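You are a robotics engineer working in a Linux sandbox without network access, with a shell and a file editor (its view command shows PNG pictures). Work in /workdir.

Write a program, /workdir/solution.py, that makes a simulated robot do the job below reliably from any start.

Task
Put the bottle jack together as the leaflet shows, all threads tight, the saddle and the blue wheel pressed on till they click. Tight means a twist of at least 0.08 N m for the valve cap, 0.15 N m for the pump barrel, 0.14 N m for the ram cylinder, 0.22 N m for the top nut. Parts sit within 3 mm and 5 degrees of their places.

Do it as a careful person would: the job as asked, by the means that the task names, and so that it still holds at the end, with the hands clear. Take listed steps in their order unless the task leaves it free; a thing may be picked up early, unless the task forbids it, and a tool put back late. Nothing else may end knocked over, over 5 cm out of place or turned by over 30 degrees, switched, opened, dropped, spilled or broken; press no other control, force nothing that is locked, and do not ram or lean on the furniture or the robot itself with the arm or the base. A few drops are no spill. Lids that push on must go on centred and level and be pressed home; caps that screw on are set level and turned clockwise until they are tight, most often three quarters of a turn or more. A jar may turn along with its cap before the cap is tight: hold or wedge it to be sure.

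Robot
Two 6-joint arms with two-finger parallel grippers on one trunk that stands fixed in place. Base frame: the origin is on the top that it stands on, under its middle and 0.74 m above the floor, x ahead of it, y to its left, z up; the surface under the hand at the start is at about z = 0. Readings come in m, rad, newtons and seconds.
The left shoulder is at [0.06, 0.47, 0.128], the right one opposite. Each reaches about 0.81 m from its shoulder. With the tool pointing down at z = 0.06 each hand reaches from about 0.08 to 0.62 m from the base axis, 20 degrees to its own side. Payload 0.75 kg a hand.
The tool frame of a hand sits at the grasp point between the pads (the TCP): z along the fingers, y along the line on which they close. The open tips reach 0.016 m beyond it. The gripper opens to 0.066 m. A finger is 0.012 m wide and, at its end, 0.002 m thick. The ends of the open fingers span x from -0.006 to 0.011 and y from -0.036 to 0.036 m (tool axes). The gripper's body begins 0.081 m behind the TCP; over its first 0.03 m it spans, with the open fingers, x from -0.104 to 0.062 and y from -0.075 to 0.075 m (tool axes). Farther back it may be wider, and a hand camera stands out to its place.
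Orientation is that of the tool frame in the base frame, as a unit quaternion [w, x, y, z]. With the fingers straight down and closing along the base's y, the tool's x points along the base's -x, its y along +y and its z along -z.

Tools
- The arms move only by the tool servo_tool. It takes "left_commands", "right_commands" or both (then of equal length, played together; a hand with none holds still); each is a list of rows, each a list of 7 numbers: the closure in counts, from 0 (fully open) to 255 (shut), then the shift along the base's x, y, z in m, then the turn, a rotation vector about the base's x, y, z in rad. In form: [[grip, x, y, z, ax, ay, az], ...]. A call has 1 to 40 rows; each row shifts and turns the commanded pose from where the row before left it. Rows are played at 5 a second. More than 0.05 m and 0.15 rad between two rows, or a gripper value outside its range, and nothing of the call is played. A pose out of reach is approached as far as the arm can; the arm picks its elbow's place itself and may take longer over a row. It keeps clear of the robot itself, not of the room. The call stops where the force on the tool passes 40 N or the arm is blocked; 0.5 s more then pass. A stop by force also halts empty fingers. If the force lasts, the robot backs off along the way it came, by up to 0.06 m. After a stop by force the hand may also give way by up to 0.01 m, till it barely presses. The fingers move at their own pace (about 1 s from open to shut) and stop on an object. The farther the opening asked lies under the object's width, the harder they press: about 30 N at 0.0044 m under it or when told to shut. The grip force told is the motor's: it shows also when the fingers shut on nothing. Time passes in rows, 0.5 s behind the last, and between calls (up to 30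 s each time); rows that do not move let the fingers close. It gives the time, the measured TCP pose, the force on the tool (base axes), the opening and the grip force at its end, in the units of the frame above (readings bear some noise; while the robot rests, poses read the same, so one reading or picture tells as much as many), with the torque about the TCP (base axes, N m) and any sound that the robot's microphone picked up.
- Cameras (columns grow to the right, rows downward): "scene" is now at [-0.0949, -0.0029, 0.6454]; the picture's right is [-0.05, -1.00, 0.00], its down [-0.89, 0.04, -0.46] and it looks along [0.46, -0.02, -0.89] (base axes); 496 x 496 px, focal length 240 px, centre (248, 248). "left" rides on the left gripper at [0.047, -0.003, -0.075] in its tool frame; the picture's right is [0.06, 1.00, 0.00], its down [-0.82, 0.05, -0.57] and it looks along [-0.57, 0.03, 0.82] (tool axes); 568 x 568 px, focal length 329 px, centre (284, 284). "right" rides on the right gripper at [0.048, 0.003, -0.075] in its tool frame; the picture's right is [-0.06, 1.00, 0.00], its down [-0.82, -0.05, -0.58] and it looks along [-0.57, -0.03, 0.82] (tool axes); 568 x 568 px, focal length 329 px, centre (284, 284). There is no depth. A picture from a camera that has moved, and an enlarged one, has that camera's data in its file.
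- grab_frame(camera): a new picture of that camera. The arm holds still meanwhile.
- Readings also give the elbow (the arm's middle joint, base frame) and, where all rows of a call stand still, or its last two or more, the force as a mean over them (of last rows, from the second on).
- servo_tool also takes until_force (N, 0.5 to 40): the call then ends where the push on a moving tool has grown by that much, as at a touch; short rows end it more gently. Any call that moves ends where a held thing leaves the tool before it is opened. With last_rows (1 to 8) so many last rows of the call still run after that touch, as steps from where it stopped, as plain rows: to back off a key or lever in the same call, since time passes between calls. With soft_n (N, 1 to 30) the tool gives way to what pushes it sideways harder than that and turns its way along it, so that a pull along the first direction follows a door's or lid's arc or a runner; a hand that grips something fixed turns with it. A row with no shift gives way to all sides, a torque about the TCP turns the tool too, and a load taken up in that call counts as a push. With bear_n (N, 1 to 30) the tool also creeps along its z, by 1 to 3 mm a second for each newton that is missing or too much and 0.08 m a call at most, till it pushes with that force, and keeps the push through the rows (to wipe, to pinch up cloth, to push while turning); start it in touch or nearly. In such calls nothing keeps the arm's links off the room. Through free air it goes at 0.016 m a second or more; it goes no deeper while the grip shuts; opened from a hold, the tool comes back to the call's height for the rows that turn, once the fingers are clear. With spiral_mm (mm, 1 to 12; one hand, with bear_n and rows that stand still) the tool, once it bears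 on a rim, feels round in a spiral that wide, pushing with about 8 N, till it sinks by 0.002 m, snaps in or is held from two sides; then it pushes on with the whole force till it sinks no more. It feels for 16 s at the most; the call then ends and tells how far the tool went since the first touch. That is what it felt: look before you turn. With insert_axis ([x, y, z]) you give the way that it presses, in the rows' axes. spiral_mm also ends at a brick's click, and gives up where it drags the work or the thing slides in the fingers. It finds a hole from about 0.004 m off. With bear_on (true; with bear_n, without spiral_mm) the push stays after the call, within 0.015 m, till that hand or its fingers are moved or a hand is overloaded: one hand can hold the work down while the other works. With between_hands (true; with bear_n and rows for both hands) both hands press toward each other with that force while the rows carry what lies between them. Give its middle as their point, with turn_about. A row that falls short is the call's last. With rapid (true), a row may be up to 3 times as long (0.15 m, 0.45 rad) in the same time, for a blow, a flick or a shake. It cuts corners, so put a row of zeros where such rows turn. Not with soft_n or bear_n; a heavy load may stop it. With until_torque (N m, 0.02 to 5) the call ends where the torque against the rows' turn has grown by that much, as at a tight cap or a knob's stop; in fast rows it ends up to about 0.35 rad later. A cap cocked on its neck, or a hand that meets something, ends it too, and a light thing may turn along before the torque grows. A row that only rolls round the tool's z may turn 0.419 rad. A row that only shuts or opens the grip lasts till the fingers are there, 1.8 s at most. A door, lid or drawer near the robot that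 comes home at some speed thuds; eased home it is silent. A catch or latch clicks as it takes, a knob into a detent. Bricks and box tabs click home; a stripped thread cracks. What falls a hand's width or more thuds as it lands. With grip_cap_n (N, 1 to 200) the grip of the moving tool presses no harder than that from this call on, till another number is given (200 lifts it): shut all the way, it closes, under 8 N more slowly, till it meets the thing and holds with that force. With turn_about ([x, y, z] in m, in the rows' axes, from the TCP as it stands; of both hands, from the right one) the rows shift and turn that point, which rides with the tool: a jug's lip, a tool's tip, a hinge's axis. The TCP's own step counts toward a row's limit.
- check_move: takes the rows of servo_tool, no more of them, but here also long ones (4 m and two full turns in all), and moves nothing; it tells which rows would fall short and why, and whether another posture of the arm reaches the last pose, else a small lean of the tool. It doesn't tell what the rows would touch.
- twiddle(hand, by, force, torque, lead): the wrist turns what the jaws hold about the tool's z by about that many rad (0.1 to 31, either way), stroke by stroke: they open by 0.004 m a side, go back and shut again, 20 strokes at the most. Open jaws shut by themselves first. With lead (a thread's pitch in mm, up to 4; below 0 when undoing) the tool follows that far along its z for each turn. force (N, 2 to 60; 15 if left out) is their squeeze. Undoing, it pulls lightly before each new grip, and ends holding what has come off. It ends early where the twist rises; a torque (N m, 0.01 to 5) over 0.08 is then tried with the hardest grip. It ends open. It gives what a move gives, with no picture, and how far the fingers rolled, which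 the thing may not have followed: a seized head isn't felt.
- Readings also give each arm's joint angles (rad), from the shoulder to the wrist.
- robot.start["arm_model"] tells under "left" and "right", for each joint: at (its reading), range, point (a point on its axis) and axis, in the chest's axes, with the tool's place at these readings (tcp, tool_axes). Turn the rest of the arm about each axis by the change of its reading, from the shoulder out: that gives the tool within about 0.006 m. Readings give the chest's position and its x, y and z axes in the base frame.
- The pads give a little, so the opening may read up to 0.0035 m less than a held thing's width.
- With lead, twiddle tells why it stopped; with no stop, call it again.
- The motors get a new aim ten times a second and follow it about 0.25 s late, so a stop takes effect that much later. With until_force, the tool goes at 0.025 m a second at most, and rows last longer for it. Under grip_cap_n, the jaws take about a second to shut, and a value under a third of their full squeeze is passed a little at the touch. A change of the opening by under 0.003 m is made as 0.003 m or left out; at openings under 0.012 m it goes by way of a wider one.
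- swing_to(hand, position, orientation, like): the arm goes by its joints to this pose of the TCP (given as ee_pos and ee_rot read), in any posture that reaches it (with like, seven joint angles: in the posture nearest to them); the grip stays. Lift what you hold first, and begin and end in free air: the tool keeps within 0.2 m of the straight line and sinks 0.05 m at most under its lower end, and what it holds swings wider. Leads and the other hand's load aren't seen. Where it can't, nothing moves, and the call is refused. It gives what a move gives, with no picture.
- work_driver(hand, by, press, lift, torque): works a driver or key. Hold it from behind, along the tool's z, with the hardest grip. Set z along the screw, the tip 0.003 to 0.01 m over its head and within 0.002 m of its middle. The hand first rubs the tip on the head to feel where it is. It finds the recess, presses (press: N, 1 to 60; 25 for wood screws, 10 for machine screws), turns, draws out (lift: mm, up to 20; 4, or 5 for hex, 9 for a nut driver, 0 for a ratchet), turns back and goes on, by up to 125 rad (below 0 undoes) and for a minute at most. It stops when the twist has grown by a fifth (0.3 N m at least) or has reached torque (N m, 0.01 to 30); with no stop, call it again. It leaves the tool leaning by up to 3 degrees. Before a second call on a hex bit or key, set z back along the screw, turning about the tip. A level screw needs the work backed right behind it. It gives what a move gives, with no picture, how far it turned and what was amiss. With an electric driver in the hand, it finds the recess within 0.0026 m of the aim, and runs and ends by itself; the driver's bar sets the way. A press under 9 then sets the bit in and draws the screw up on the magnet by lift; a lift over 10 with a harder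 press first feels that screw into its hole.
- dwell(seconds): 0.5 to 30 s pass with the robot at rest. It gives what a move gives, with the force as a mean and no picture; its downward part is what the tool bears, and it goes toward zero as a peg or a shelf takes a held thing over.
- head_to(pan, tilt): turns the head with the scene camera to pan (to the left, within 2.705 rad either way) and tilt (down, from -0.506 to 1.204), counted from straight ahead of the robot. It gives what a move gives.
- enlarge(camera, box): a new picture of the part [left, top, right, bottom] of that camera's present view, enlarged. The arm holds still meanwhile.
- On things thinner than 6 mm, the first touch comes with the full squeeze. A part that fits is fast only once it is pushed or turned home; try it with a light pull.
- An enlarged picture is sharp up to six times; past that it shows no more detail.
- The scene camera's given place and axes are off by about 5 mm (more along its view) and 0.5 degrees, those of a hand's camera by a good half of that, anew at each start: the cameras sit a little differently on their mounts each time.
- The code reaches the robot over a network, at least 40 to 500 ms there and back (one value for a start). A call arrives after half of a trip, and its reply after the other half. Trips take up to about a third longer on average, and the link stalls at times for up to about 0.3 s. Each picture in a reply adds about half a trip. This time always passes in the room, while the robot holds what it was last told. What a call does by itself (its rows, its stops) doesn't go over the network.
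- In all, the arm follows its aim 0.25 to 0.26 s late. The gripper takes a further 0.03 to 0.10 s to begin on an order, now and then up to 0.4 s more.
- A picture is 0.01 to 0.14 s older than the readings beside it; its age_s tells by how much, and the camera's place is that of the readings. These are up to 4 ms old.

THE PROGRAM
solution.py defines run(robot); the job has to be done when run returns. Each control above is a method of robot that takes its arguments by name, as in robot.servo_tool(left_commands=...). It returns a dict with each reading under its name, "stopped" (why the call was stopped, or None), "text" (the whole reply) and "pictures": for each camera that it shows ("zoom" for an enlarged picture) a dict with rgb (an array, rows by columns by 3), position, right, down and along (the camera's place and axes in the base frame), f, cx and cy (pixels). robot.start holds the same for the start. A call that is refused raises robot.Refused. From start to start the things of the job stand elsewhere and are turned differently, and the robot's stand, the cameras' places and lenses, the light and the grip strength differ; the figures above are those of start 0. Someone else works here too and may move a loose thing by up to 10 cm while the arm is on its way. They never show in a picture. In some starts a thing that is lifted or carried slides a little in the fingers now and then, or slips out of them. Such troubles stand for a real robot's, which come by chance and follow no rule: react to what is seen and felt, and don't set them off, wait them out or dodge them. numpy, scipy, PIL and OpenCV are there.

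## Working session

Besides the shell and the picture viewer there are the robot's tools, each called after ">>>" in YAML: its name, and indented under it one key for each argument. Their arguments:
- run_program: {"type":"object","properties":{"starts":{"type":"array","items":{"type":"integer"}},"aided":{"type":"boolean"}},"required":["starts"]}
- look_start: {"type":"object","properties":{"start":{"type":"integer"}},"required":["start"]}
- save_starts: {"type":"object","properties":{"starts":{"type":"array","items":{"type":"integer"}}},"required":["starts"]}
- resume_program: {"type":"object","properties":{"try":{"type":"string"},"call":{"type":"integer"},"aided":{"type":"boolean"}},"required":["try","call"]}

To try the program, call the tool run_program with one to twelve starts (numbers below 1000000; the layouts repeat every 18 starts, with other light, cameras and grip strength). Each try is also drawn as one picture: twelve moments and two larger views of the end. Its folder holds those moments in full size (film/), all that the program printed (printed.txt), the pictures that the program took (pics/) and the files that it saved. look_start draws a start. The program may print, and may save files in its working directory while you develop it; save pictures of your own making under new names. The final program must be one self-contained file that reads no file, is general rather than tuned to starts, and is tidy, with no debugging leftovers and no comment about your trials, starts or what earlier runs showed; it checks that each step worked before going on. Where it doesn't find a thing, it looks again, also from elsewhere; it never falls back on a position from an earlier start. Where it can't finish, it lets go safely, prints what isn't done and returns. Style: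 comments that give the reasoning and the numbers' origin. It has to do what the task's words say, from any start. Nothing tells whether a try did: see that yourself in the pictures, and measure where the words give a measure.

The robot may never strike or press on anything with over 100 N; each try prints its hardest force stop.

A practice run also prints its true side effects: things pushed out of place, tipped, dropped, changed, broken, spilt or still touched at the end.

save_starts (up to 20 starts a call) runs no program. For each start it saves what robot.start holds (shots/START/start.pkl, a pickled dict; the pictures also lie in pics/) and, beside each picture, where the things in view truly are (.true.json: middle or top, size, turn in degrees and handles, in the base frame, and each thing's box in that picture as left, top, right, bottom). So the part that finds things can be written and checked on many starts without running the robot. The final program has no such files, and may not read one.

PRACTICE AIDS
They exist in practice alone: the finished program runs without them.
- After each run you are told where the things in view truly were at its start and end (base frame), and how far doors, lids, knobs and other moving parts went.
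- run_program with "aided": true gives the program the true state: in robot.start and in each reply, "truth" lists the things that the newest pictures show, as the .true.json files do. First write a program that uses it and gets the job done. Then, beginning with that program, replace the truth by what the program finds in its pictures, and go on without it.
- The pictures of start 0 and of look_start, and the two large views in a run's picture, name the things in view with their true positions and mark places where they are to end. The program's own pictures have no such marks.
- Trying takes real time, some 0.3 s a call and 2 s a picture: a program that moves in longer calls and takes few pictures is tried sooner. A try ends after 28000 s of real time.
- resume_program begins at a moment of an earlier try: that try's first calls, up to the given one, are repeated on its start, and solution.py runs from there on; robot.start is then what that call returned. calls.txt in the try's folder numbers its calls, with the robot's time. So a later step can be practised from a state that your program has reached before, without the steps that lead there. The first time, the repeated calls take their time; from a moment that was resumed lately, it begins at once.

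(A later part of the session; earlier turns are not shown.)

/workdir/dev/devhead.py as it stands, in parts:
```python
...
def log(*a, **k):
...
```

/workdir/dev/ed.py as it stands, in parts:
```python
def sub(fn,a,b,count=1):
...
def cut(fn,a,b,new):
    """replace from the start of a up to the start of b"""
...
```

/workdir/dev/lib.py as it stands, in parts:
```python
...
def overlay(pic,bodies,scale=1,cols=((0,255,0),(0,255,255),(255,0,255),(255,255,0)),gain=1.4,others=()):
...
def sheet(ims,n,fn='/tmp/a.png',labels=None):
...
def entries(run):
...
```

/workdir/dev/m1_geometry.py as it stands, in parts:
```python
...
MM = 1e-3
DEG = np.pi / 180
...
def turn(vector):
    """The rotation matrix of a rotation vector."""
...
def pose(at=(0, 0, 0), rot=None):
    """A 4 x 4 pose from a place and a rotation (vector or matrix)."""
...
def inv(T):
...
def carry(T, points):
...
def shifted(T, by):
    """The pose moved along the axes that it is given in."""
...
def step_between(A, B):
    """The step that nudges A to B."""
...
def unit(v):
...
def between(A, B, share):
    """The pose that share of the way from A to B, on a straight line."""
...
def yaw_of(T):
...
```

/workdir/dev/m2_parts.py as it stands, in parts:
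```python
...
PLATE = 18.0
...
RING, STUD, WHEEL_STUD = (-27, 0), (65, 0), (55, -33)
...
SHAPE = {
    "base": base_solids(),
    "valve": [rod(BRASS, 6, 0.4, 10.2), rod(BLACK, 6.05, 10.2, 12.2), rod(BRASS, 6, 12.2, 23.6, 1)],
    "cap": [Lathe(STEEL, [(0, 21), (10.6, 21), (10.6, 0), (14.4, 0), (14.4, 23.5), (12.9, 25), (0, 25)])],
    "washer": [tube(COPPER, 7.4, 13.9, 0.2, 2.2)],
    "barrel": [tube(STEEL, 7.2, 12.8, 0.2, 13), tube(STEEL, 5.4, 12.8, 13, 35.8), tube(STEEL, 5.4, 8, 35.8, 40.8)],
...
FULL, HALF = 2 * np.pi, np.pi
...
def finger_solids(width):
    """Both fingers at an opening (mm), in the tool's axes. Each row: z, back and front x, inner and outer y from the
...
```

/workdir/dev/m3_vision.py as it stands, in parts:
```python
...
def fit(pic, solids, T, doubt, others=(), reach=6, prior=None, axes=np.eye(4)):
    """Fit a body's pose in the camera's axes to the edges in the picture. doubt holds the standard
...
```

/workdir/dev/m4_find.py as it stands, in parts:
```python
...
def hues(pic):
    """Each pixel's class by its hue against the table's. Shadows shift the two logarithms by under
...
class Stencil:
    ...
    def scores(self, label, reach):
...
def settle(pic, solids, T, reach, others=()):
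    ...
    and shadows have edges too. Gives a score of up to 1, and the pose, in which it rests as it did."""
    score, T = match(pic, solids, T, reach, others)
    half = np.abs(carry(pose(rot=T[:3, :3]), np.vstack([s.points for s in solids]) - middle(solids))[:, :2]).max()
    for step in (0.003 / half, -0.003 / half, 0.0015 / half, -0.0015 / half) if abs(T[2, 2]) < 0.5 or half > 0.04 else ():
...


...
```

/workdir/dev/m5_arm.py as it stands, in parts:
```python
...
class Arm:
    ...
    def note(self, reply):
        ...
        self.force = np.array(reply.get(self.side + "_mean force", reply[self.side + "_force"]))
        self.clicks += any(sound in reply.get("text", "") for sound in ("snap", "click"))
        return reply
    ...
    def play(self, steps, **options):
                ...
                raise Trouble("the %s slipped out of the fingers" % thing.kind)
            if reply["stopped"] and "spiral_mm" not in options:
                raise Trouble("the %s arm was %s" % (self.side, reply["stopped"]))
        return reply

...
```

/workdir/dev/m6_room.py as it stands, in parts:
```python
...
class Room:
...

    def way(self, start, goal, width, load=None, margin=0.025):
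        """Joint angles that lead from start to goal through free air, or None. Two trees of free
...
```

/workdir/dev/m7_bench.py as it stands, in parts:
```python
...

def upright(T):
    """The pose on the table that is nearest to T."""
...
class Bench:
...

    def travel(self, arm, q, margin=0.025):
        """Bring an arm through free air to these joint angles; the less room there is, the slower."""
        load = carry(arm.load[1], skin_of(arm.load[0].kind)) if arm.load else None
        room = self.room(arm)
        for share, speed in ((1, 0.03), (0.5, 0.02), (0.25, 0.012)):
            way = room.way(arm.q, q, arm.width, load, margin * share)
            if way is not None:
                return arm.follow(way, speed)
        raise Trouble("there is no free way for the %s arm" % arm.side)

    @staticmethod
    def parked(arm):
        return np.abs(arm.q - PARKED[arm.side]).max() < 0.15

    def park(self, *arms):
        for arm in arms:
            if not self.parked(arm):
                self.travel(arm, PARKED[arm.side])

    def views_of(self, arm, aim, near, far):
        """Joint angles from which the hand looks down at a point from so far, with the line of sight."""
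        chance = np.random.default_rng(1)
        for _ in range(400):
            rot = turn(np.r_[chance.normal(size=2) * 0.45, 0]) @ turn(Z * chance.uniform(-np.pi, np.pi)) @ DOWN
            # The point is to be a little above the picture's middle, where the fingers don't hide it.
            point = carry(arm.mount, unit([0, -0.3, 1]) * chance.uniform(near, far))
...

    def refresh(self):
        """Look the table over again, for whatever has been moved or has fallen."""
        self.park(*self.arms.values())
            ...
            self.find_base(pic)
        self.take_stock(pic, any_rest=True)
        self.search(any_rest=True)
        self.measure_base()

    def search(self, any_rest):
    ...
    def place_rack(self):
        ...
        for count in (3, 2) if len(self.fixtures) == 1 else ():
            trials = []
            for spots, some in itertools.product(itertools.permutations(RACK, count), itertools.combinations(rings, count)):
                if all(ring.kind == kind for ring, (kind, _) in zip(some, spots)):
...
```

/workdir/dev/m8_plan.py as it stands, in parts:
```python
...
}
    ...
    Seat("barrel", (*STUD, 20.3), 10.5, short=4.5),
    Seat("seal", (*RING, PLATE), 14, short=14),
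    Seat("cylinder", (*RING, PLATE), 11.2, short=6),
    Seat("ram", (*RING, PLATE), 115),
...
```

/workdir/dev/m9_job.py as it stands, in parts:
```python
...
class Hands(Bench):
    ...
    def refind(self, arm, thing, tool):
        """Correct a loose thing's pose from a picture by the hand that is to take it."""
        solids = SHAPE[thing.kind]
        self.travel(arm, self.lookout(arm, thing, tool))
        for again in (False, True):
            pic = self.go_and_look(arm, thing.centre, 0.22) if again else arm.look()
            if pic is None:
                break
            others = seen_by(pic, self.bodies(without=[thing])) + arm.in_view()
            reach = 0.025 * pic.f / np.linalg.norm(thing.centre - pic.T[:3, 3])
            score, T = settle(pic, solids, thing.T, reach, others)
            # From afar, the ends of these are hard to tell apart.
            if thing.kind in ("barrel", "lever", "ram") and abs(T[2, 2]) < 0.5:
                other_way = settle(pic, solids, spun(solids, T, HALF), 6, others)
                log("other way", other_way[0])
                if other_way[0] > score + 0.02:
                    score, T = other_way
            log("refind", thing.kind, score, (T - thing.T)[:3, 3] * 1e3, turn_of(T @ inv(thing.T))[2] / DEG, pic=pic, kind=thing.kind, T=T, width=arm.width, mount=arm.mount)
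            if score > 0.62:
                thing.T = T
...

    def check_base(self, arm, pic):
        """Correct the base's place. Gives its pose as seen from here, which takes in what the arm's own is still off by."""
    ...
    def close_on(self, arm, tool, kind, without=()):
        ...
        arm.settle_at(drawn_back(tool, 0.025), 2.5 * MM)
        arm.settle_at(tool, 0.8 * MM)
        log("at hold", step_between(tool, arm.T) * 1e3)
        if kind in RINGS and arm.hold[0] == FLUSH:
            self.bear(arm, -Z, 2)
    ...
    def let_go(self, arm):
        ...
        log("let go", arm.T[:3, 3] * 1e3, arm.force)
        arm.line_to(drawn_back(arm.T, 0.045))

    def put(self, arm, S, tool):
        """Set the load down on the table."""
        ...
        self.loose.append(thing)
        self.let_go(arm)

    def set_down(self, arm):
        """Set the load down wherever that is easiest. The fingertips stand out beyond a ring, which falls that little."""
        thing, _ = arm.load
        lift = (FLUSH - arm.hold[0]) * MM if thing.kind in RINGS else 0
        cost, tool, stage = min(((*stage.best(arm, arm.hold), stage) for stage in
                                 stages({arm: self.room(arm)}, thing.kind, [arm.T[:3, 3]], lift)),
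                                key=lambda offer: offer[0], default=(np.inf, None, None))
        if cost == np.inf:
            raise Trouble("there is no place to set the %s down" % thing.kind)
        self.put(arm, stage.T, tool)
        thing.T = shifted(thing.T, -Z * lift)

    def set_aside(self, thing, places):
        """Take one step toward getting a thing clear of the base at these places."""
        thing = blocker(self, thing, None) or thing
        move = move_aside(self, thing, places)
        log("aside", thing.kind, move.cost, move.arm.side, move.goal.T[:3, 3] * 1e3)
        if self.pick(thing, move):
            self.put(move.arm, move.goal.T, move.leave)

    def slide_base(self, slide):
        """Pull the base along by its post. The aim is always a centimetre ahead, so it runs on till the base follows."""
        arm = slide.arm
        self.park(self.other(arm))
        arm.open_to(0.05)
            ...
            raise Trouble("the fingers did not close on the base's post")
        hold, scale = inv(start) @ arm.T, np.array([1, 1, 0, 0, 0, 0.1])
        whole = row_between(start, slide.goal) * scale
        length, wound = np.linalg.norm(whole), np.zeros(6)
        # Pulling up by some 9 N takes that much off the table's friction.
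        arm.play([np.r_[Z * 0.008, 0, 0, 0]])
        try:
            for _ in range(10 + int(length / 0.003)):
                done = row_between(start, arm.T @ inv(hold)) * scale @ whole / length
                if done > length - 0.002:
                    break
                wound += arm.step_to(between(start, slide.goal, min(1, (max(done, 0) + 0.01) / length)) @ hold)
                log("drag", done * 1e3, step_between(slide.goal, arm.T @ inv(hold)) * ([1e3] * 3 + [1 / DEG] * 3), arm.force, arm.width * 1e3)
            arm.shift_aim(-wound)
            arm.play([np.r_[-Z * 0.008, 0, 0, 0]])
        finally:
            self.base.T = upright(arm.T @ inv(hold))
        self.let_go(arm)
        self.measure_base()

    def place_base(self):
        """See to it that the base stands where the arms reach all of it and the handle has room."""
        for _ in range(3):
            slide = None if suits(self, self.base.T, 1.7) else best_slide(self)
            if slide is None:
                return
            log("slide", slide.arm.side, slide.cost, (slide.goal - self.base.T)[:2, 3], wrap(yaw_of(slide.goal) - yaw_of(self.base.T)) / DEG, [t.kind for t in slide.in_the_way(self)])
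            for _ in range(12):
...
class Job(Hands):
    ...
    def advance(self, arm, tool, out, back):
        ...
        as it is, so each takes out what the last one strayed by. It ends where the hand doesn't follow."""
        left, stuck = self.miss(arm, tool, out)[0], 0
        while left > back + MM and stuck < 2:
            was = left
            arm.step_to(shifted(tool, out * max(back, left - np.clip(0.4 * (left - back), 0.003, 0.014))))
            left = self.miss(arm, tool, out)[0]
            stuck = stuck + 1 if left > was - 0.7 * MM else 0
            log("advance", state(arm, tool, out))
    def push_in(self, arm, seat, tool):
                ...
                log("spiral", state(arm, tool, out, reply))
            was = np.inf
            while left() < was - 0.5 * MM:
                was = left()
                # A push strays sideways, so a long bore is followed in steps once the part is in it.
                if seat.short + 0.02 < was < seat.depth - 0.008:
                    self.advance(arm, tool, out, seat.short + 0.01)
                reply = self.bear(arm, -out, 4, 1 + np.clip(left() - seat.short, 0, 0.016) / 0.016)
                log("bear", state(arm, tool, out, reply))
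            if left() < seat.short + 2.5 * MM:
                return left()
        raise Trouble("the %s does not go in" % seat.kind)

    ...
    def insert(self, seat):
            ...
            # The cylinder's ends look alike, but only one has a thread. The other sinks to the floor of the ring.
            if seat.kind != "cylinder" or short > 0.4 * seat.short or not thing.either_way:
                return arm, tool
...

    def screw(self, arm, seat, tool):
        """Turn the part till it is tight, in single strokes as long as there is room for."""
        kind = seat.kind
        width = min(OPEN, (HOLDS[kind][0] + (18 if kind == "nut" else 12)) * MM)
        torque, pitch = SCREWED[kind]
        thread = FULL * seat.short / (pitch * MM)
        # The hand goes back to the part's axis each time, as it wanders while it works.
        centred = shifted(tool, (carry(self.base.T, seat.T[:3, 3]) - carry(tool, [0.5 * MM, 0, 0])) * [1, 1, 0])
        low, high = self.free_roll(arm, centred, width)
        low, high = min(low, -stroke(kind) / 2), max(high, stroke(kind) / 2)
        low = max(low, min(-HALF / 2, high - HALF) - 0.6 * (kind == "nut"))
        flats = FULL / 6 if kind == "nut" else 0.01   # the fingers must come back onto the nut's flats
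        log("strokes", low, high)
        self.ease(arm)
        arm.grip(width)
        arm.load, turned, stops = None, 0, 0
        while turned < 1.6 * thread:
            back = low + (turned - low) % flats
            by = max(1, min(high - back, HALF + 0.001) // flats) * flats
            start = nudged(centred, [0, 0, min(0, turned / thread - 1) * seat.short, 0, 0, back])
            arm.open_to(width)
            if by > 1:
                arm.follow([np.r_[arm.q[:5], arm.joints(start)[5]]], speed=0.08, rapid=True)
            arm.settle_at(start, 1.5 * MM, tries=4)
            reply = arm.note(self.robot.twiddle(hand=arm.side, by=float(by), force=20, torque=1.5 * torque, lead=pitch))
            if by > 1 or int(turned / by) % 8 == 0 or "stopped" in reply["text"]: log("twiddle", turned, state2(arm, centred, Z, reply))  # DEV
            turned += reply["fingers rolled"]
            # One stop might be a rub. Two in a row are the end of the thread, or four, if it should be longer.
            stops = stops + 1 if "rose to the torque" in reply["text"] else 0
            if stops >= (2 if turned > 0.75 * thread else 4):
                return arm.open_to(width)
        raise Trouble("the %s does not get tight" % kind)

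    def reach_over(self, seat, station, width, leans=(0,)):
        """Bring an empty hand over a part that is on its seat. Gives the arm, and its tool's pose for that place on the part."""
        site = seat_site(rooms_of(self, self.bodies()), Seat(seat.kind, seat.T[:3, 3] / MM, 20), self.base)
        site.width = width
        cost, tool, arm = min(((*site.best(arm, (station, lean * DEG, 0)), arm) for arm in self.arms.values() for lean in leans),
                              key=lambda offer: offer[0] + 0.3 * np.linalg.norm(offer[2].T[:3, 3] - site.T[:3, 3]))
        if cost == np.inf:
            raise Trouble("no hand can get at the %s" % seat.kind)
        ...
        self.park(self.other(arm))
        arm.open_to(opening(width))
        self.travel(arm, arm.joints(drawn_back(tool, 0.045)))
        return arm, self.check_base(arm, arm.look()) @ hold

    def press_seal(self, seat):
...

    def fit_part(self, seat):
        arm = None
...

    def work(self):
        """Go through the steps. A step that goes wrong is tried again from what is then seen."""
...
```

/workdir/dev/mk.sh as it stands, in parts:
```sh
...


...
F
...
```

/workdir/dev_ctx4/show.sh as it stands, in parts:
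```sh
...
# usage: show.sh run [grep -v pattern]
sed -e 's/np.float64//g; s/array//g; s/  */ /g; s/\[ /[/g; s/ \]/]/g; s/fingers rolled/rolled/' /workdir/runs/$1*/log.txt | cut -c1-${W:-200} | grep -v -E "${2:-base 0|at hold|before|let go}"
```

```bash
cd /workdir/dev; export OMP_NUM_THREADS=1; cat > v.py <<'EOF'
"""usage: v.py run call[,call...] [size]  -> /tmp/a.png with overlays"""
from lib import *
def fitted(n): return SHAPE['base']+[s for e in STEPS[:len(STEPS)-n] for s in e.solids]
def draw(e,over=True):
    pic=e['pic']; w=e['text'].split()[0]; B=[]
    if w=='refind': B=[(SHAPE[e['kind']],inv(pic.T)@e['T'])]
    if w=='load': B=[(SHAPE[e['kind']],inv(e['mount'])@e['seen'])]
    if w=='base': B=[(fitted(e['n']),e['Tc'])]
    if w=='seated': B=[(SHAPE[e['kind']],e['Tc']),(fitted(e['n']),e['base'])]
    if w=='stock': B=[(SHAPE[k],inv(pic.T)@T) for k,T,_ in e['things']]
    oth=[(finger_solids(round(e['width']/MM)),inv(e['mount']))] if 'mount' in e else []
    return overlay(pic,B if over else [],others=oth)
if __name__=='__main__':
    E=entries(sys.argv[1]); size=int(sys.argv[3]) if len(sys.argv)>3 else 400; ims=[]; lab=[]
    for c in sys.argv[2].split(','):
        raw=c.endswith('r'); c=c.rstrip('r'); w=c.lstrip('0123456789'); n=int(c[:len(c)-len(w)])
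        e=[e for e in E if e['call']==n and 'pic' in e and e['text'].startswith(w)][-1]
        ims.append(cv2.resize(draw(e,not raw),(size,size),interpolation=cv2.INTER_AREA)); lab.append('%d %s'%(n,e['text'][:26]))
    sheet(ims,min(len(ims),max(1,1300//size)),labels=lab)
EOF
grep -E "^\[(57[4-9]|58[0-9]|59[0-3])\]" ../runs/041_start46/log.txt | sed -e 's/np.float64//g; s/array//g; s/  */ /g' | cut -c1-170 | tail -12; python3 v.py 041_start46 579l,596,630s,832,835,852l 420
```

```text
[581] advance left 38.9 side [-0.69 1.51 0. ] tilt [-0.47 -0.18 -0.33] F [ 2.8 -6.4 -1.3] w 3.9 
[582] advance left 35.5 side [-2.09 -0.08 0. ] tilt [-0.03 0.38 0.14] F [-0.3 -1.9 2.8] w 3.9 
[583] advance left 31.9 side [-1.66 -0.39 0. ] tilt [0.11 0.29 0.15] F [0.4 0.3 1.8] w 3.9 
[584] advance left 28.9 side [-0.22 -0.11 0. ] tilt [-0.11 0.24 0.04] F [-0.5 2. 1.1] w 3.9 
[585] advance left 25.6 side [1.1 1.07 0. ] tilt [ 0.25 -0.25 0.05] F [ 0.6 -0.7 3.4] w 3.9 
[587] load seal 3.900 ((0.79), ([-0.03, 0.05, -0. , 0.04, 0.02, -0. ])) ((0.79), ([-0.03, 0.07, 0.12, 0.25, 0.24, 0.01]))
[587] base 0.675 [ 0.19 0.26 -0.05 0.05 0.03 0.05]
[588] advance left 20.5 side [-0.55 0.31 0. ] tilt [-0.31 -0.06 0.04] F [-2.8 5. 0.7] w 3.9 
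[589] advance left 18.7 side [ 0.77 -1.3 0. ] tilt [ 0.16 -0.06 0.15] F [-0.5 -1. 1.9] w 3.9 
[590] advance left 16.9 side [ 0.37 -0.26 0. ] tilt [ 0.05 -0.09 0.15] F [ 0.4 -1.1 2.4] w 3.9 
[592] let go [252.51 98.1 45.62] [-0.68 0.31 7.74]
[593] reach over seal 0.148 left [-1. -0.]Traceback (most recent call last):
  File "/workdir/dev/v.py", line 17, in <module>
    e=[e for e in E if e['call']==n and 'pic' in e and e['text'].startswith(w)][-1]
      ~~~~~~~~~~~~~~~~~~~~~~~~~~~~~~~~~~~~~~~~~~~~~~~~~~~~~~~~~~~~~~~~~~~~~~~~~^^^^
IndexError: list index out of range
```

```bash
cd /workdir/dev; export OMP_NUM_THREADS=1; python3 v.py 041_start46 587l,596,630s,832,835,852l 420;  grep -A1 -E "^\[59[1-3]\]" ../runs/041_start46/replies.txt | cut -c1-200 | grep -v '^--'
```

```text
[591] servo_tool {'left_commands': 1}
    clock: 1344.7 | left_ee_pos: [0.2511, 0.1045, 0.0469] | left_force: [0.0, 0.9, 8.8] | left_moment: [0.07, 0.07, 0.02] | left_width: 0.0039 | left_grasp_force: 25.6
[592] servo_tool {'left_commands': 1}
    clock: 1345.9 | left_ee_pos: [0.2508, 0.1043, 0.0465] | left_force: [-1.1, 0.0, 7.3] | left_mean force: [-0.68, 0.31, 7.74] | left_moment: [-0.01, 0.05, 0.05] | left_width: 0.0076 | left_grasp_for
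[593] servo_tool {'left_commands': 6}
    clock: 1347.9 | left_ee_pos: [0.2483, 0.1092, 0.0771] | left_force: [1.0, -0.5, -3.8] | left_moment: [-0.14, -0.02, 0.03] | left_width: 0.0076 | left_grasp_force: 0.1
```

View /tmp/a.png

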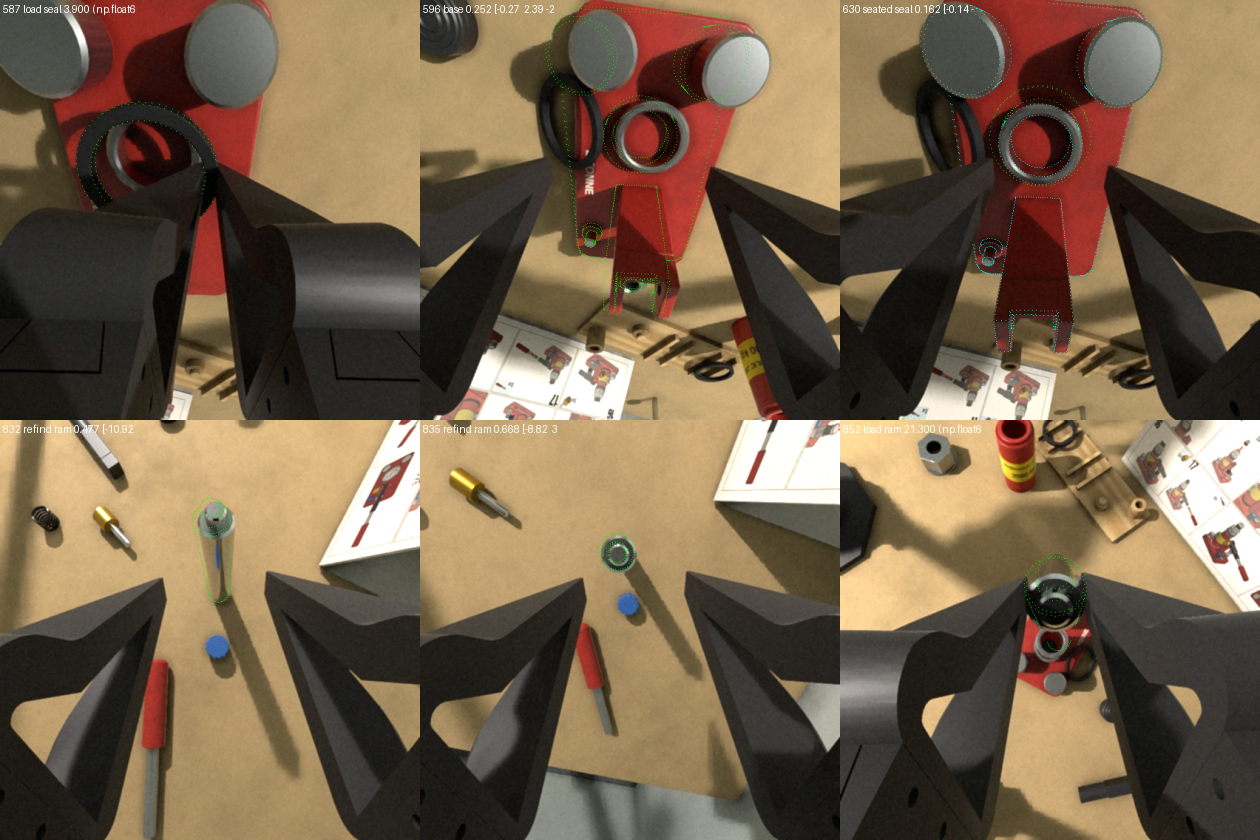

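```bash
cd /workdir/dev; export OMP_NUM_THREADS=1; cat > /tmp/t.py <<'EOF'
from v import *
E=entries('041_start46'); ims=[]
for c,w,box in ((832,'refind',(220,80,380,270)),(835,'refind',(200,110,340,280)),(852,'load',(210,150,370,340)),(961,'load',(210,150,370,340))):
    e=[e for e in E if e['call']==c and e['text'].startswith(w)][-1]
    print(e['text'][:60], e.get('T',np.eye(4))[:3,3]*1e3, e['pic'].T[:3,3]*1e3, [t['centre'] for t in e['truth'] if t['name']=='jack ram'])
    pic=e['pic']; B=[(SHAPE['ram'],inv(pic.T)@e['T'] if w=='refind' else inv(e['mount'])@e['seen'])]
    im=overlay(pic,B,scale=2)[2*box[1]:2*box[3],2*box[0]:2*box[2]]; ims.append(im)
sheet(ims,4)
print([ (k,T[:3,3]*1e3,s) for k,T,s in E[0]['things'] if k=='ram'])
EOF
PYTHONPATH=. python3 /tmp/t.py; grep -E "cost|view" ../runs/041_start46/log.txt | sed -n '14p;28p' | cut -c1-220
```

```text
[32]   cost 20.313 0 [ 0.    0.19  0.26  0.02 -2.15  2.91] [-0.22 -0.94 -2.46 -2.55  1.05  2.73  0.   -0.    0.36 -2.01 -3.81] [287.79  88.35] 32.154
[54]   cost 50.011 0 [-0.79  0.18 -0.12  1.32 -0.24 -1.02] [-2.08  1.52  1.8   3.77  0.71  0.56  0.1   0.47 -1.8   3.37 -1.18] [286.28  87.04] 31.945Traceback (most recent call last):
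  File "/tmp/t.py", line 1, in <module>
    from v import *
  File "/workdir/dev/v.py", line 2, in <module>
    from lib import *
  File "/workdir/dev/lib.py", line 5, in <module>
    for _f in sorted(glob.glob(_d+'/m[0-9]*.py')): exec(compile(open(_f).read(),_f,'exec'))
                                                   ~~~~^^^^^^^^^^^^^^^^^^^^^^^^^^^^^^^^^^^^
  File "/workdir/dev/m1_geometry.py", line 6, in <module>
    import cv2
ModuleNotFoundError: No module named 'cv2'
```

View /tmp/a.png

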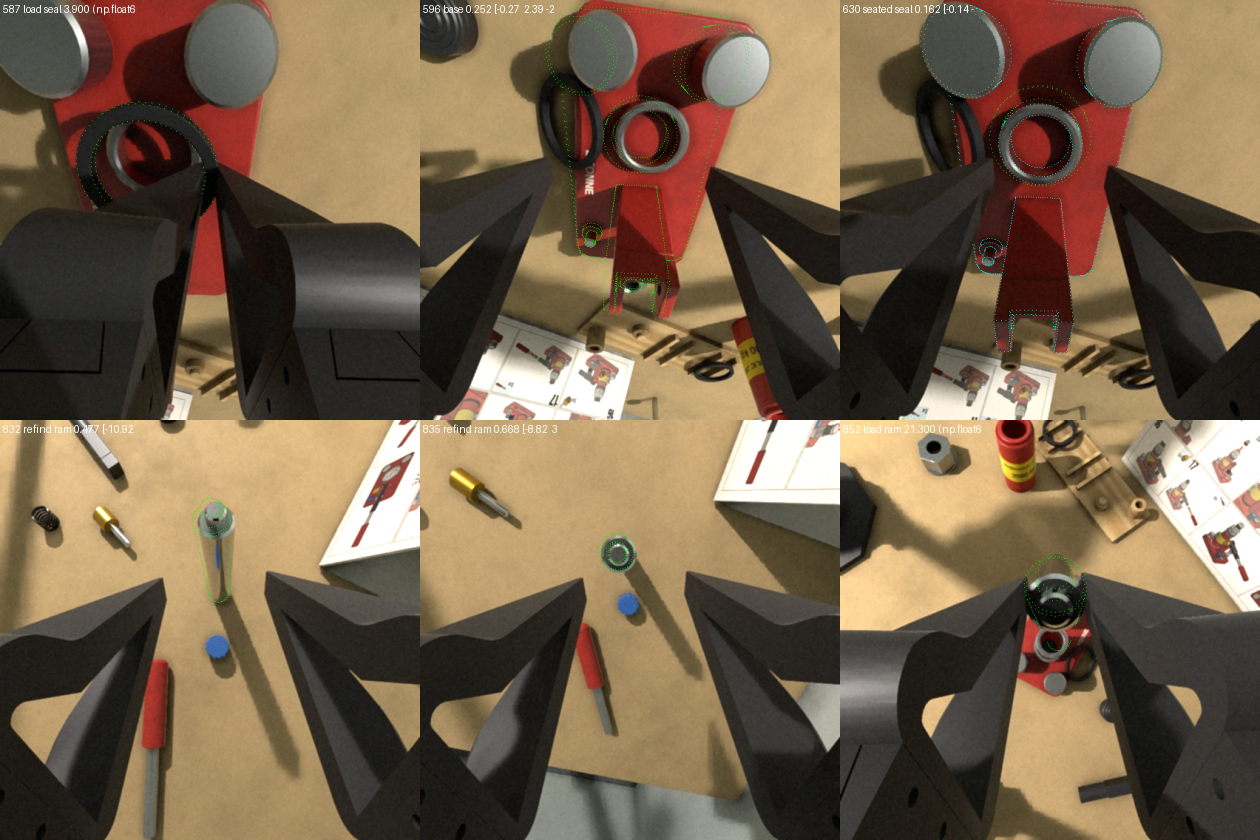

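```bash
cd /workdir/dev; export OMP_NUM_THREADS=1; python3 - < /tmp/t.py
```

```text
refind ram 0.477 [-10.92   2.81   0.  ] 0.000 [ 444.36 -231.29    0.  ] [ 492.06 -304.79  264.03] [[0.445, -0.23, 0.073]]
refind ram 0.668 [-8.82  3.84  0.  ] -0.000 [ 446.46 -230.27    0.  ] [ 447.92 -225.08  291.29] [[0.445, -0.23, 0.073]]
load ram 21.300 (np.float64(0.33), array([ 0.26, -0.06,  0.2 [0. 0. 0.] [237.3   76.62 370.7 ] [[0.267, 0.112, 0.227]]
load ram 21.300 (np.float64(0.31), array([-0.17, -0.1 , -0.0 [0. 0. 0.] [  74.45 -255.15  260.64] [[0.11, -0.294, 0.118]]
[('ram', array([ 451.06, -233.68,    0.  ]), np.float64(0.8972424416673355))]
```

View /tmp/a.png

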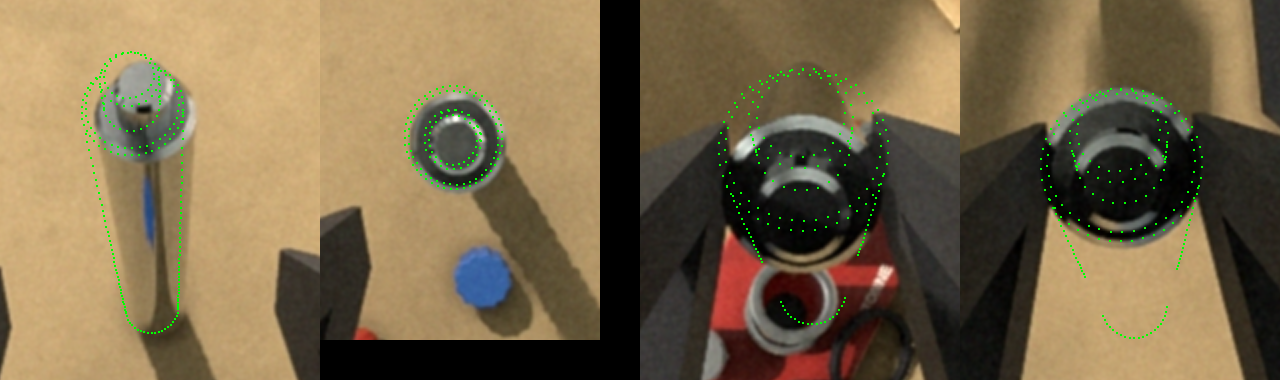

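```bash
cd /workdir/dev; export OMP_NUM_THREADS=1; cat > /tmp/t.py <<'EOF'
from v import *
E=entries('041_start46')
for e in E:
    if e['text'].startswith('load ram'):
        tool=e['pic'].T@inv(e['mount']); t=[t for t in e['truth'] if t['name']=='jack ram'][0]
        S=tool@e['seen']; print(e['call'],'belief',carry(S,[0,0,.073])*1e3,'axis',S[:3,2],'truth',t['centre'],t['tilt'], 'base',[t['centre'] for t in e['truth'] if t['name']=='jack base'])
e=[e for e in E if e['call']==832][0]; pic=e['pic']; oth=[(finger_solids(round(e['width']/MM)),inv(e['mount']))]
for dx,dy in itertools.product((-3,0,3,6),(-3,0,3,6)):
    T=shifted(e['T'],[dx*MM,dy*MM,0]); col=Stencil(pic,SHAPE['ram'],inv(pic.T)@T,oth).scores(hues(pic),0)[0,0]
    F,share,_=fit(pic,SHAPE['ram'],inv(pic.T)@T,[3*MM,3*MM,.3*MM,.002,.002,.1],oth,4)
    print(dx,dy,'col %.2f share %.2f'%(col,share),(pic.T@F)[:2,3]*1e3,end=' | ' if dy<6 else '\n')
lab=hues(pic); pal=np.array([[200,170,110],[255,0,0],[128,128,128],[0,0,0],[255,255,0],[0,0,255],[255,128,0]],np.uint8)
sheet([cv2.resize(pal[lab][80:270,220:380],None,fx=2,fy=2,interpolation=0),cv2.resize(pic.raw[80:270,220:380],None,fx=2,fy=2)],2)
EOF
python3 - < /tmp/t.py
```

```text
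852 belief [257.56  89.38 225.76] axis [-0.03  0.09  1.  ] truth [0.267, 0.112, 0.227] 27 base [[0.274, 0.097, 0.051]]
857 belief [253.7   84.9  214.21] axis [0. 0. 1.] truth [0.264, 0.107, 0.217] 30 base [[0.274, 0.097, 0.051]]
909 belief [249.11  80.56 214.95] axis [0.02 0.05 1.  ] truth [0.26, 0.105, 0.216] 28 base [[0.274, 0.097, 0.051]]
911 belief [249.12  80.8  215.15] axis [0.02 0.05 1.  ] truth [0.26, 0.105, 0.217] 28 base [[0.274, 0.097, 0.051]]
961 belief [  91.96 -272.85  111.69] axis [ 0.04 -0.03  1.  ] truth [0.11, -0.294, 0.118] 26 base [[0.274, 0.097, 0.051]]
-3 -3 col 0.34 share 0.23 [ 440.86 -234.67] | -3 0 col 0.43 share 0.21 [ 441.22 -231.33] | -3 3 col 0.43 share 0.22 [ 440.22 -228.91] | -3 6 col 0.35 share 0.26 [ 442.   -223.93]
0 -3 col 0.52 share 0.23 [ 444.22 -234.69] | 0 0 col 0.69 share 0.20 [ 444.38 -231.31] | 0 3 col 0.64 share 0.41 [ 446.19 -229.  ] | 0 6 col 0.48 share 0.28 [ 444.64 -225.29]
3 -3 col 0.65 share 0.41 [ 448.23 -233.05] | 3 0 col 0.95 share 0.51 [ 447.7  -231.52] | 3 3 col 0.77 share 0.40 [ 446.5  -229.47] | 3 6 col 0.51 share 0.17 [ 447.84 -224.97]
6 -3 col 0.56 share 0.36 [ 449.65 -233.56] | 6 0 col 0.68 share 0.36 [ 449.06 -232.33] | 6 3 col 0.58 share 0.21 [ 450.83 -228.64] | 6 6 col 0.39 share 0.19 [ 449.86 -224.94]
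```

```bash
cd /workdir/dev; export OMP_NUM_THREADS=1; cat >> lib.py <<'EOF'
def calls(run,a=0,b=10**9):
    f=open(glob.glob(f'{_d}/../runs/{run}*/calls.pkl')[0],'rb'); out=[]
    while True:
        try: c=pickle.load(f)
        except EOFError: return out
        if c[0]>b: return out
        if c[0]>=a: out.append(c)
def rot_of(r,side):
    w,*x=r[side+'_ee_rot']; return Rotation.from_quat([*x,w]).as_matrix()
EOF
cat > /tmp/t.py <<'EOF'
from v import *
C=calls('041_start46',844,851); R0=rot_of(C[1][3],'right'); ax=R0.T@Z; R=R0
for n,name,k,r in C[1:]:
    s=[]
    for row in k.get('right_commands',[]):
        R=turn(row[4:])@R; s.append(round(np.arccos(np.clip((R@ax)[2],-1,1))/DEG))
    print(n,np.array(r['right_ee_pos'])*1e3,r['right_force'],r['right_moment'],r['right_width'],r['right_grasp_force'],s)
EOF
python3 - < /tmp/t.py
```

```text
845 [ 446.  -236.9  129.6] [-1.4, -0.3, 0.6] [0.11, -0.11, -0.12] 0.0213 26.2 [0]
846 [ 445.6 -237.8  131.1] [-1.9, -0.1, -2.4] [0.02, -0.07, -0.06] 0.0213 25.8 [0]
847 [ 446.4 -237.6  136.2] [0.6, 0.5, -7.3] [-0.06, -0.13, -0.09] 0.0213 26.1 [1]
848 [ 447.7 -236.6  165.6] [0.5, -0.1, -8.2] [-0.12, -0.19, -0.11] 0.0213 25.8 [1, 1, 2]
849 [331.9  47.6 263.7] [-1.0, -2.0, -7.1] [-0.23, 0.18, -0.05] 0.0213 26.0 [3, 6, 11, 15, 19, 23, 28, 31, 35, 39, 42, 45, 48, 51, 53, 56, 58, 59, 61, 62, 63, 63, 63, 63, 63, 62, 61, 60, 58, 56, 54, 51, 48, 45, 42, 39, 35, 32, 28, 24]
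850 [246.1  88.  285.5] [3.9, 12.2, -0.5] [0.02, 0.14, 0.05] 0.0213 26.3 [20, 16, 11, 7, 4, 5, 6, 4, 4]
851 [246.5  87.6 285.1] [2.6, 11.6, -1.0] [-0.02, 0.12, 0.06] 0.0213 26.0 [4, 4]
```

```bash
cd /workdir/dev; export OMP_NUM_THREADS=1; python3 - <<'EOF'
from ed import *
f='m4_find.py'
sub(f,'''    score, T = match(pic, solids, T, reach, others)
    half =''','''    # A tall body's top shifts by more pixels than its middle does, so the first match may overshoot.
    for reach in (reach, 0.4 * reach, 0.15 * reach)[:3 if reach > 8 else 1]:
        score, T = match(pic, solids, T, reach, others)
    half =''')
f='m5_arm.py'
sub(f,'''        self.clicks += any''','''        self.twist = reply[self.side + "_moment"] @ self.T[:3, 2]
        self.clicks += any''')
sub(f,'''            if reply["stopped"] and "spiral_mm" not in options:
                raise Trouble("the %s arm was %s" % (self.side, reply["stopped"]))
''','''            if reply["stopped"]:
                if "spiral_mm" in options or "until_torque" in options:
                    break
                raise Trouble("the %s arm was %s" % (self.side, reply["stopped"]))
''')
f='m6_room.py'
cut(f,'''    def way(self''',None,'''    def way(self, start, goal, width, load=None, margin=0.025, steady=False):
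        """Joint angles that lead from start to goal through free air, or None. Two trees of free
        steps grow toward each other from the ends. Near an end that has less room than the margin,
        so much less is asked. A steady way tilts the hand no more than its ends ask for."""
        ends = [(q, min(self.clearance(q, width, load), margin) - 1.5 * MM) for q in (start, goal)]
        # How far the hand gets by a radian of each joint, roughly.
        lever = np.array([0.5, 0.5, 0.4, 0.2, 0.25, 0.1])
        spare = min(0, leeway(start), leeway(goal)) - 0.01

        def leg(a, b):
            shares = np.linspace(0, 1, int(np.linalg.norm((b - a) * lever) / 0.012) + 2)
            if not steady:
                return a + np.outer(shares, b - a)
            A, B = tool_at(self.shoulder, a), tool_at(self.shoulder, b)
            return np.array([joints_for(self.shoulder, between(A, B, share)) for share in shares])

        def free(a, b):
            steps = leg(a, b)
            if min(map(leeway, steps)) < spare or np.abs(np.diff(steps, axis=0)).max() > 0.5:
                return False
            for k in sorted(range(1, len(steps)), key=lambda k: -(k & -k)):
                need = min(margin, *(room + 0.15 * np.linalg.norm((steps[k] - end) * lever) for end, room in ends))
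                if self.clearance(steps[k], width, load, need) < need:
                    return False
            return True

        def shortened(way):
            for _ in range(2):
                legs = [leg(a, b) for a, b in zip(way, way[1:])]
                way = [q for steps in legs for q in (steps[0], steps[len(steps) // 2])] + [way[-1]]
                short, k = [way[0]], 0
                while k < len(way) - 1:
                    k = next((j for j in range(len(way) - 1, k + 1, -1) if free(way[k], way[j])), k + 1)
                    short.append(way[k])
                way = short
            return np.vstack([leg(a, b)[1:] for a, b in zip(way, way[1:])])

        if free(start, goal):
            return leg(start, goal)[1:]
        chance = np.random.default_rng(0)
        trees = [[(start, None)], [(goal, None)]]
        for n in range(600):
            mine, other = trees[n % 2], trees[1 - n % 2]
            centre = between(tool_at(self.shoulder, mine[0][0]), tool_at(self.shoulder, other[0][0]), chance.random() ** 2)
            spread = 0.03 + n * 0.0004
            T = shifted(centre, chance.normal(size=3) * spread + Z * 2 * spread)
            if steady:
                q = joints_for(self.shoulder, pose(T[:3, 3], turn(Z * chance.normal() * 12 * spread) @ T[:3, :3]))
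            else:
                q = np.clip(joints_for(self.shoulder, T) + chance.normal(size=6) * spread * [0, 1, 1, 2, 4, 4], LOWEST, HIGHEST)
            nodes = [min(tree, key=lambda node: np.linalg.norm((node[0] - q) * lever)) for tree in (mine, other)]
            if leeway(q) >= 0 and free(nodes[0][0], q):
                mine.append((q, nodes[0]))
                if free(nodes[1][0], q):
                    way = [q]
                    for node in nodes:
                        way.reverse()
                        while node:
                            way.append(node[0])
                            node = node[1]
                    return shortened(way if n % 2 == 0 else way[::-1])
        return None
''')
f='m7_bench.py'
cut(f,'''    def travel(self''','''    def views_of''','''    def travel(self, arm, q, margin=0.025):
        """Bring an arm through free air to these joint angles; the less room there is, the slower.
        A heavy part would swivel between the fingers if the hand were to tilt on the way."""
        load = carry(arm.load[1], skin_of(arm.load[0].kind)) if arm.load else None
        room = self.room(arm)
        for steady in (True, False)[not heavy(arm):]:
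            for share, speed in ((1, 0.03), (0.5, 0.02), (0.25, 0.012)):
                way = room.way(arm.q, q, arm.width, load, margin * share, steady)
                if way is not None:
                    log("travel", arm.side, steady, share, len(way)) if share < 1 or heavy(arm) else None
                    return arm.follow(way, speed)
        raise Trouble("there is no free way for the %s arm" % arm.side)

    @staticmethod
    def parked(arm):
        return np.linalg.norm((arm.T - tool_at(arm.shoulder, PARKED[arm.side]))[:3, 3]) < 0.05

    def park(self, *arms):
        for arm in arms:
            if not self.parked(arm):
                place = tool_at(arm.shoulder, PARKED[arm.side])[:3, 3]
                turned = (arm.joints(pose(place, turn(Z * yaw) @ arm.T[:3, :3])) for yaw in np.arange(0, FULL, 0.3))
                self.travel(arm, max(turned, key=leeway) if heavy(arm) else PARKED[arm.side])

''')
sub(f,'''def upright(T):''','''def heavy(arm):
    return arm.load is not None and arm.load[0].kind in HEAVY


def upright(T):''')
sub(f,'''    def refresh(self):
        """Look the table over again, for whatever has been moved or has fallen."""''','''    def refresh(self):
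        """Look the table over again with the head, for whatever has been moved or has fallen."""''')
sub(f,'''        self.take_stock(pic, any_rest=True)
        self.search(any_rest=True)
        self.measure_base()
''','''        self.take_stock(pic, any_rest=True)
''')
f='m9_job.py'
cut(f,'''        trials = []
        for doubt, reaches''','''    def check_base''','''        solids = SHAPE[thing.kind]

        def fitted(start, doubt, reaches):
            T = start
            for reach in reaches:
                T, share, _ = fit(pic, solids, T, doubt, fingers, reach, start, pads)
            return share, T

        first = fitted(prior, [0.7 * MM, 0.4 * MM, 0.7 * MM, 0.3 * DEG, 0.5 * DEG, 0.3 * DEG], (6, 4))
        swivels = np.arange(-40, 41, 8) * DEG if first[0] < 0.6 else [0]
        second = max((fitted(prior @ pads @ pose(rot=Y * swivel) @ inv(pads), [3 * MM, 0.7 * MM, 3 * MM, DEG, 6 * DEG, DEG],
                             (10, 4) if swivel else (20, 10, 4)) for swivel in swivels), key=lambda trial: trial[0])
        seen = arm.mount @ (second if second[0] > first[0] + 0.08 else first)[1]
        log("load", thing.kind, arm.width * 1e3, *[(round(s, 2), step_between(pose(PAD), arm.mount @ T @ pads) * ([1e3] * 3 + [1 / DEG] * 3)) for s, T in (first, second)], pic=pic, kind=thing.kind, held=held, seen=seen, mount=arm.mount, width=arm.width)
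        arm.load = thing, seen

''')
sub(f,'arm.settle_at(tool, 0.8 * MM)\n        log("at hold"','arm.settle_at(tool, 0.8 * MM)\n        arm.settle_at(tool, 1.5 * MM)\n        log("at hold"')
sub(f,'''        arm.line_to(drawn_back(arm.T, 0.045))

    def put''','''        # The first millimetres go in steps, as the hand strays sideways when it sets off.
        start, room = arm.T, self.room(arm)
        for by in (0.005, 0.012):
            arm.step_to(drawn_back(start, by))
        ends = [q for q in (arm.joints(drawn_back(start, by)) for by in (0.045, 0.065, 0.085)) if leeway(q) > -0.05]
        if ends:
            arm.line_to(tool_at(arm.shoulder, next((q for q in ends if room.clearance(q, arm.width) > 0.012), ends[-1])))

    def put''')
cut(f,'''        hold, scale = inv(start) @ arm.T''','''    def place_base''','''        hold, scale = inv(start) @ arm.T, np.array([1, 1, 0, 0, 0, 0.1])
        whole = row_between(start, slide.goal) * scale
        length, wound = np.linalg.norm(whole), np.zeros(6)
        # Pulling up by some 9 N takes that much off the table's friction.
        arm.play([np.r_[Z * 0.008, 0, 0, 0]])
        for _ in range(2):
            for _ in range(10 + int(length / 0.003)):
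                self.base.T = upright(arm.T @ inv(hold))
                done = row_between(start, self.base.T) * scale @ whole / length
                if done > length - 0.002:
                    break
                wound += arm.step_to(between(start, slide.goal, min(1, (max(done, 0) + 0.01) / length)) @ hold)
                log("drag", done * 1e3, step_between(slide.goal, arm.T @ inv(hold)) * ([1e3] * 3 + [1 / DEG] * 3), arm.force, arm.width * 1e3)
            # The post twists in the fingers by some degrees, which has to be made up for.
            pic = arm.look()
            share, seen, _ = self.base_in(pic, arm)
            log("dragged", share, step_between(slide.goal, pic.T @ seen) * ([1e3] * 3 + [1 / DEG] * 3))
            if share > 0.45:
                self.base.T = upright(pic.T @ seen)
                hold = inv(self.base.T) @ arm.T
        arm.shift_aim(-wound)
        arm.play([np.r_[-Z * 0.008, 0, 0, 0]])
        self.let_go(arm)
        self.measure_base()

''')
sub(f,'''            if left() < seat.short + 2.5 * MM:
                return left()
''','''            # Fingers that have taken a valve low meet the port first; let go, it drops the rest.
            if left() < seat.short + (7 if seat.kind == "valve" else 2.5) * MM:
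                return left()
''')
sub(f,'''            was = np.inf
            while left() < was - 0.5 * MM:
                was = left()
''','''            was = np.inf
            for _ in range(12):
                if left() > was - 0.5 * MM:
                    break
                was = left()
''')
sub(f,'''        while True:
            arm, tool = self.fetch(seat)
''','''        for last in (False, False, True):
            arm, tool = self.fetch(seat)
''')
sub(f,'or not thing.either_way:','or not thing.either_way or last:')
sub(f,'''        left, stuck = self.miss(arm, tool, out)[0], 0
        while left > back + MM and stuck < 2:
            was = left
''','''        left, stuck = self.miss(arm, tool, out)[0], 0
        for _ in range(40):
            if left < back + MM or stuck == 2:
                break
            was = left
''')
cut(f,'''    def screw(self''','''    def reach_over''','''    def screw(self, arm, seat, tool):
        """Turn the part till it is tight, in strokes as long as there is room for."""
        kind, (torque, pitch) = seat.kind, SCREWED[seat.kind]
        size, (station, *_) = HOLDS[kind]
        width = min(OPEN, (size + (18 if kind == "nut" else 12)) * MM)
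        thread = FULL * seat.short / (pitch * MM)

        def rolled(T, angle, down=0.0):
            return T @ pose(PAD + Z * down, Z * angle) @ pose(-PAD)

        # Each stroke starts with the pads squarely on the part's axis.
        square = self.base.T @ seat.T @ hold_on(station, 0, 0, 0)
        square = rolled(square, yaw_of(inv(square) @ tool))
        low, high = self.free_roll(arm, square, width)
        low, high = min(low, -stroke(kind) / 2), max(high, stroke(kind) / 2)
        low = max(low, min(-HALF / 2, high - HALF) - 0.6 * (kind == "nut"))
        flats = FULL / 6 if kind == "nut" else 0.01   # the fingers must come back onto the nut's flats
        log("strokes", low, high)
        self.ease(arm)
        arm.load, turned, stops = None, 0, 0
        for _ in range(int(2 * thread / min(high - low, HALF)) + 8):
            back = low + (turned - low) % flats
            start = rolled(square, back, min(0, turned / thread - 1) * seat.short)
            arm.grip(width)
            arm.follow([np.r_[arm.q[:5], arm.joints(start)[5]]], speed=0.08, rapid=True)
            arm.settle_at(start, 1.2 * MM, PAD, tries=4)
            arm.grip(0)
            if abs(arm.width - size * MM) > (8 if kind == "nut" else 3.5) * MM:
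                raise Trouble("the fingers did not close on the %s" % kind)
            # A stop takes a quarter of a second, so the end of the thread is neared slowly.
            by, brisk = min(high - back, HALF), 0.9 * thread - turned
            by, speed = (min(by, brisk), 0.035) if brisk > 0.3 and not stops else (by, 0.01)
            before, roll, twist = arm.T, arm.q[5], arm.twist
            reply = arm.follow([arm.joints(rolled(before, angle, angle / thread * seat.short + MM))
                                for angle in np.linspace(0, by, 12)[1:]], speed, until_torque=1.5 * torque)
            turned += arm.q[5] - roll
            log("stroke", turned, "twist", twist, arm.twist, "off", step_between(start, before)[:3] * 1e3, (carry(arm.T, PAD) - carry(before, PAD)) * 1e3, arm.force, arm.width * 1e3, reply["stopped"], reply["text"].count("heard"))
            # One stop might be a rub. Two in a row are the end of the thread, or four, if it should be longer.
            stops = stops + 1 if reply["stopped"] else 0
            if stops >= (2 if turned > 0.75 * thread else 4):
                return arm.grip(width)
            if turned > 1.6 * thread:
                break
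        raise Trouble("the %s does not get tight" % kind)

''')
sub(f,'''        arm.open_to(opening(width))
        self.travel(arm, arm.joints(drawn_back(tool, 0.045)))
''','''        self.travel(arm, arm.joints(drawn_back(tool, 0.045)))
        arm.grip(opening(width))
''')
sub(f,'''            if arm:
                self.let_go(arm)
            arm = self.press_seal(seat)''','''            if arm:
                self.let_go(arm)
                self.stands_out(arm, seat, arm.look())  # DEV
            arm = self.press_seal(seat)''')
cut(f,'''        if arm:
            self.let_go(arm)
            self.stands_out(arm, seat, arm.look())
        self.base.fitted''','''    def work(self)''','''        if arm:
            self.let_go(arm)
        if self.look_at(seat, arm) is None:
            self.placed = False
            raise Trouble("the %s is not on its seat" % seat.kind)
        self.base.fitted = self.base.fitted + seat.solids
        self.to_fit.pop(0)
        self.placed = False

    def recover(self, seat, regrip):
        """After a trouble: get clear, and find out where everything is."""
        for arm in self.arms.values():
            if not self.parked(arm):
                self.last_seen = arm.T[:3, 3]
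                self.placed &= not arm.load
                self.withdraw(arm, seat)
        self.refresh()
        for arm in self.arms.values():
            if heavy(arm) or arm.load and regrip:
                self.set_down(arm)
        self.measure_base()
        if self.placed or seat.kind in self.missing():
            self.placed = self.look_at(seat) is not None
        self.search(any_rest=True)

''')
sub(f,'''    def fit_part(self''','''    def look_at(self, seat, arm=None):
        """By how much the part is short of its seat, or None if it isn't there. The hand that has just
        left it looks first; where that shows no seated part, the nearer hand looks from two sides."""
        place, outs = carry(self.base.T @ seat.T, middle(SHAPE[seat.kind])), []
        for along in [None] * bool(arm) + [unit(self.base.T[:3, :3] @ [0, side, -1.5]) for side in (1, -1)]:
            if along is not None:
                arm = self.nearer_arm(place)
            pic = arm.look() if along is None else self.go_and_look(arm, place, 0.16, along)
            out = pic and self.stands_out(arm, seat, pic)
            if out is not None:
                outs.append(out)
                if abs(out) < 2.5 * MM:
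                    break
        return min(outs, key=abs, default=None)

    def fit_part(self''')
sub('m8_plan.py','short=14),\n    Seat("cylinder"','short=15),\n    Seat("cylinder"')
sub('m8_plan.py','Seat("seal", (*RING, PLATE), 14,','Seat("seal", (*RING, PLATE), 15,')
EOF
./mk.sh fresh; cat > /tmp/t.py <<'EOF'
from v import *
E=entries('041_start46')
class A: pass
class R: start=pickle.load(open(f'../shots/3/start.pkl','rb'))
job=Job(R); arm=job.arms['right']
os.environ['V']='1'
for e in E:
    if e['text'].startswith('load ram'):
        arm.mount,arm.width,arm.load=e['mount'],e['width'],(Thing('ram',None),e['held']); t0=time.time()
        job.check_load(arm,e['pic']); print(time.time()-t0)
    if e['call']==832:
        pic=e['pic']; oth=[(finger_solids(round(e['width']/MM)),inv(e['mount']))]
        print(settle(pic,SHAPE['ram'],shifted(e['T'],[.0109,-.0028,0]),40,oth))
EOF
python3 - < /tmp/t.py | sed -e 's/np.float64//g; s/array//g; s/  */ /g'
```

```text
built
((0.8477574068697067), ([[ 1. , -0.09, 0. , 0.45],
 [ 0.09, 1. , 0. , -0.23],
 [ 0. , 0. , 1. , 0. ],
 [ 0. , 0. , 0. , 1. ]]))
load ram 21.3 ((0.33), ([ 0.26, -0.06, 0.2 , 0.02, 0.12, 0.02])) ((0.47), ([-0.57, 0.15, 0.25, -0.11, 31.79, -0.06]))
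0.29939794540405273
load ram 21.3 ((0.41), ([-0.08, 0.05, -0.1 , -0.08, -0.24, -0.08])) ((0.44), ([-1.3 , -0.12, 1.72, -0.13, 33.21, -0.07]))
0.30103421211242676
load ram 21.3 ((0.42), ([ 0.22, -0.1 , 0.2 , -0. , 0.35, -0. ])) ((0.47), ([-0.07, 0.12, 1.51, 0.12, 26.4 , 0.08]))
0.3097991943359375
load ram 21.3 ((0.41), ([-0.03, -0. , 0. , -0.01, -0.08, -0.01])) ((0.49), ([-0.59, -0.05, 1.51, 0.41, 30.39, 0.22]))
0.3053126335144043
load ram 21.3 ((0.31), ([-0.17, -0.1 , -0.05, 0.01, 0.04, 0.01])) ((0.59), ([-2.04, -0.29, 5.32, -0.08, 20.48, -0.07]))
0.3019120693206787
```

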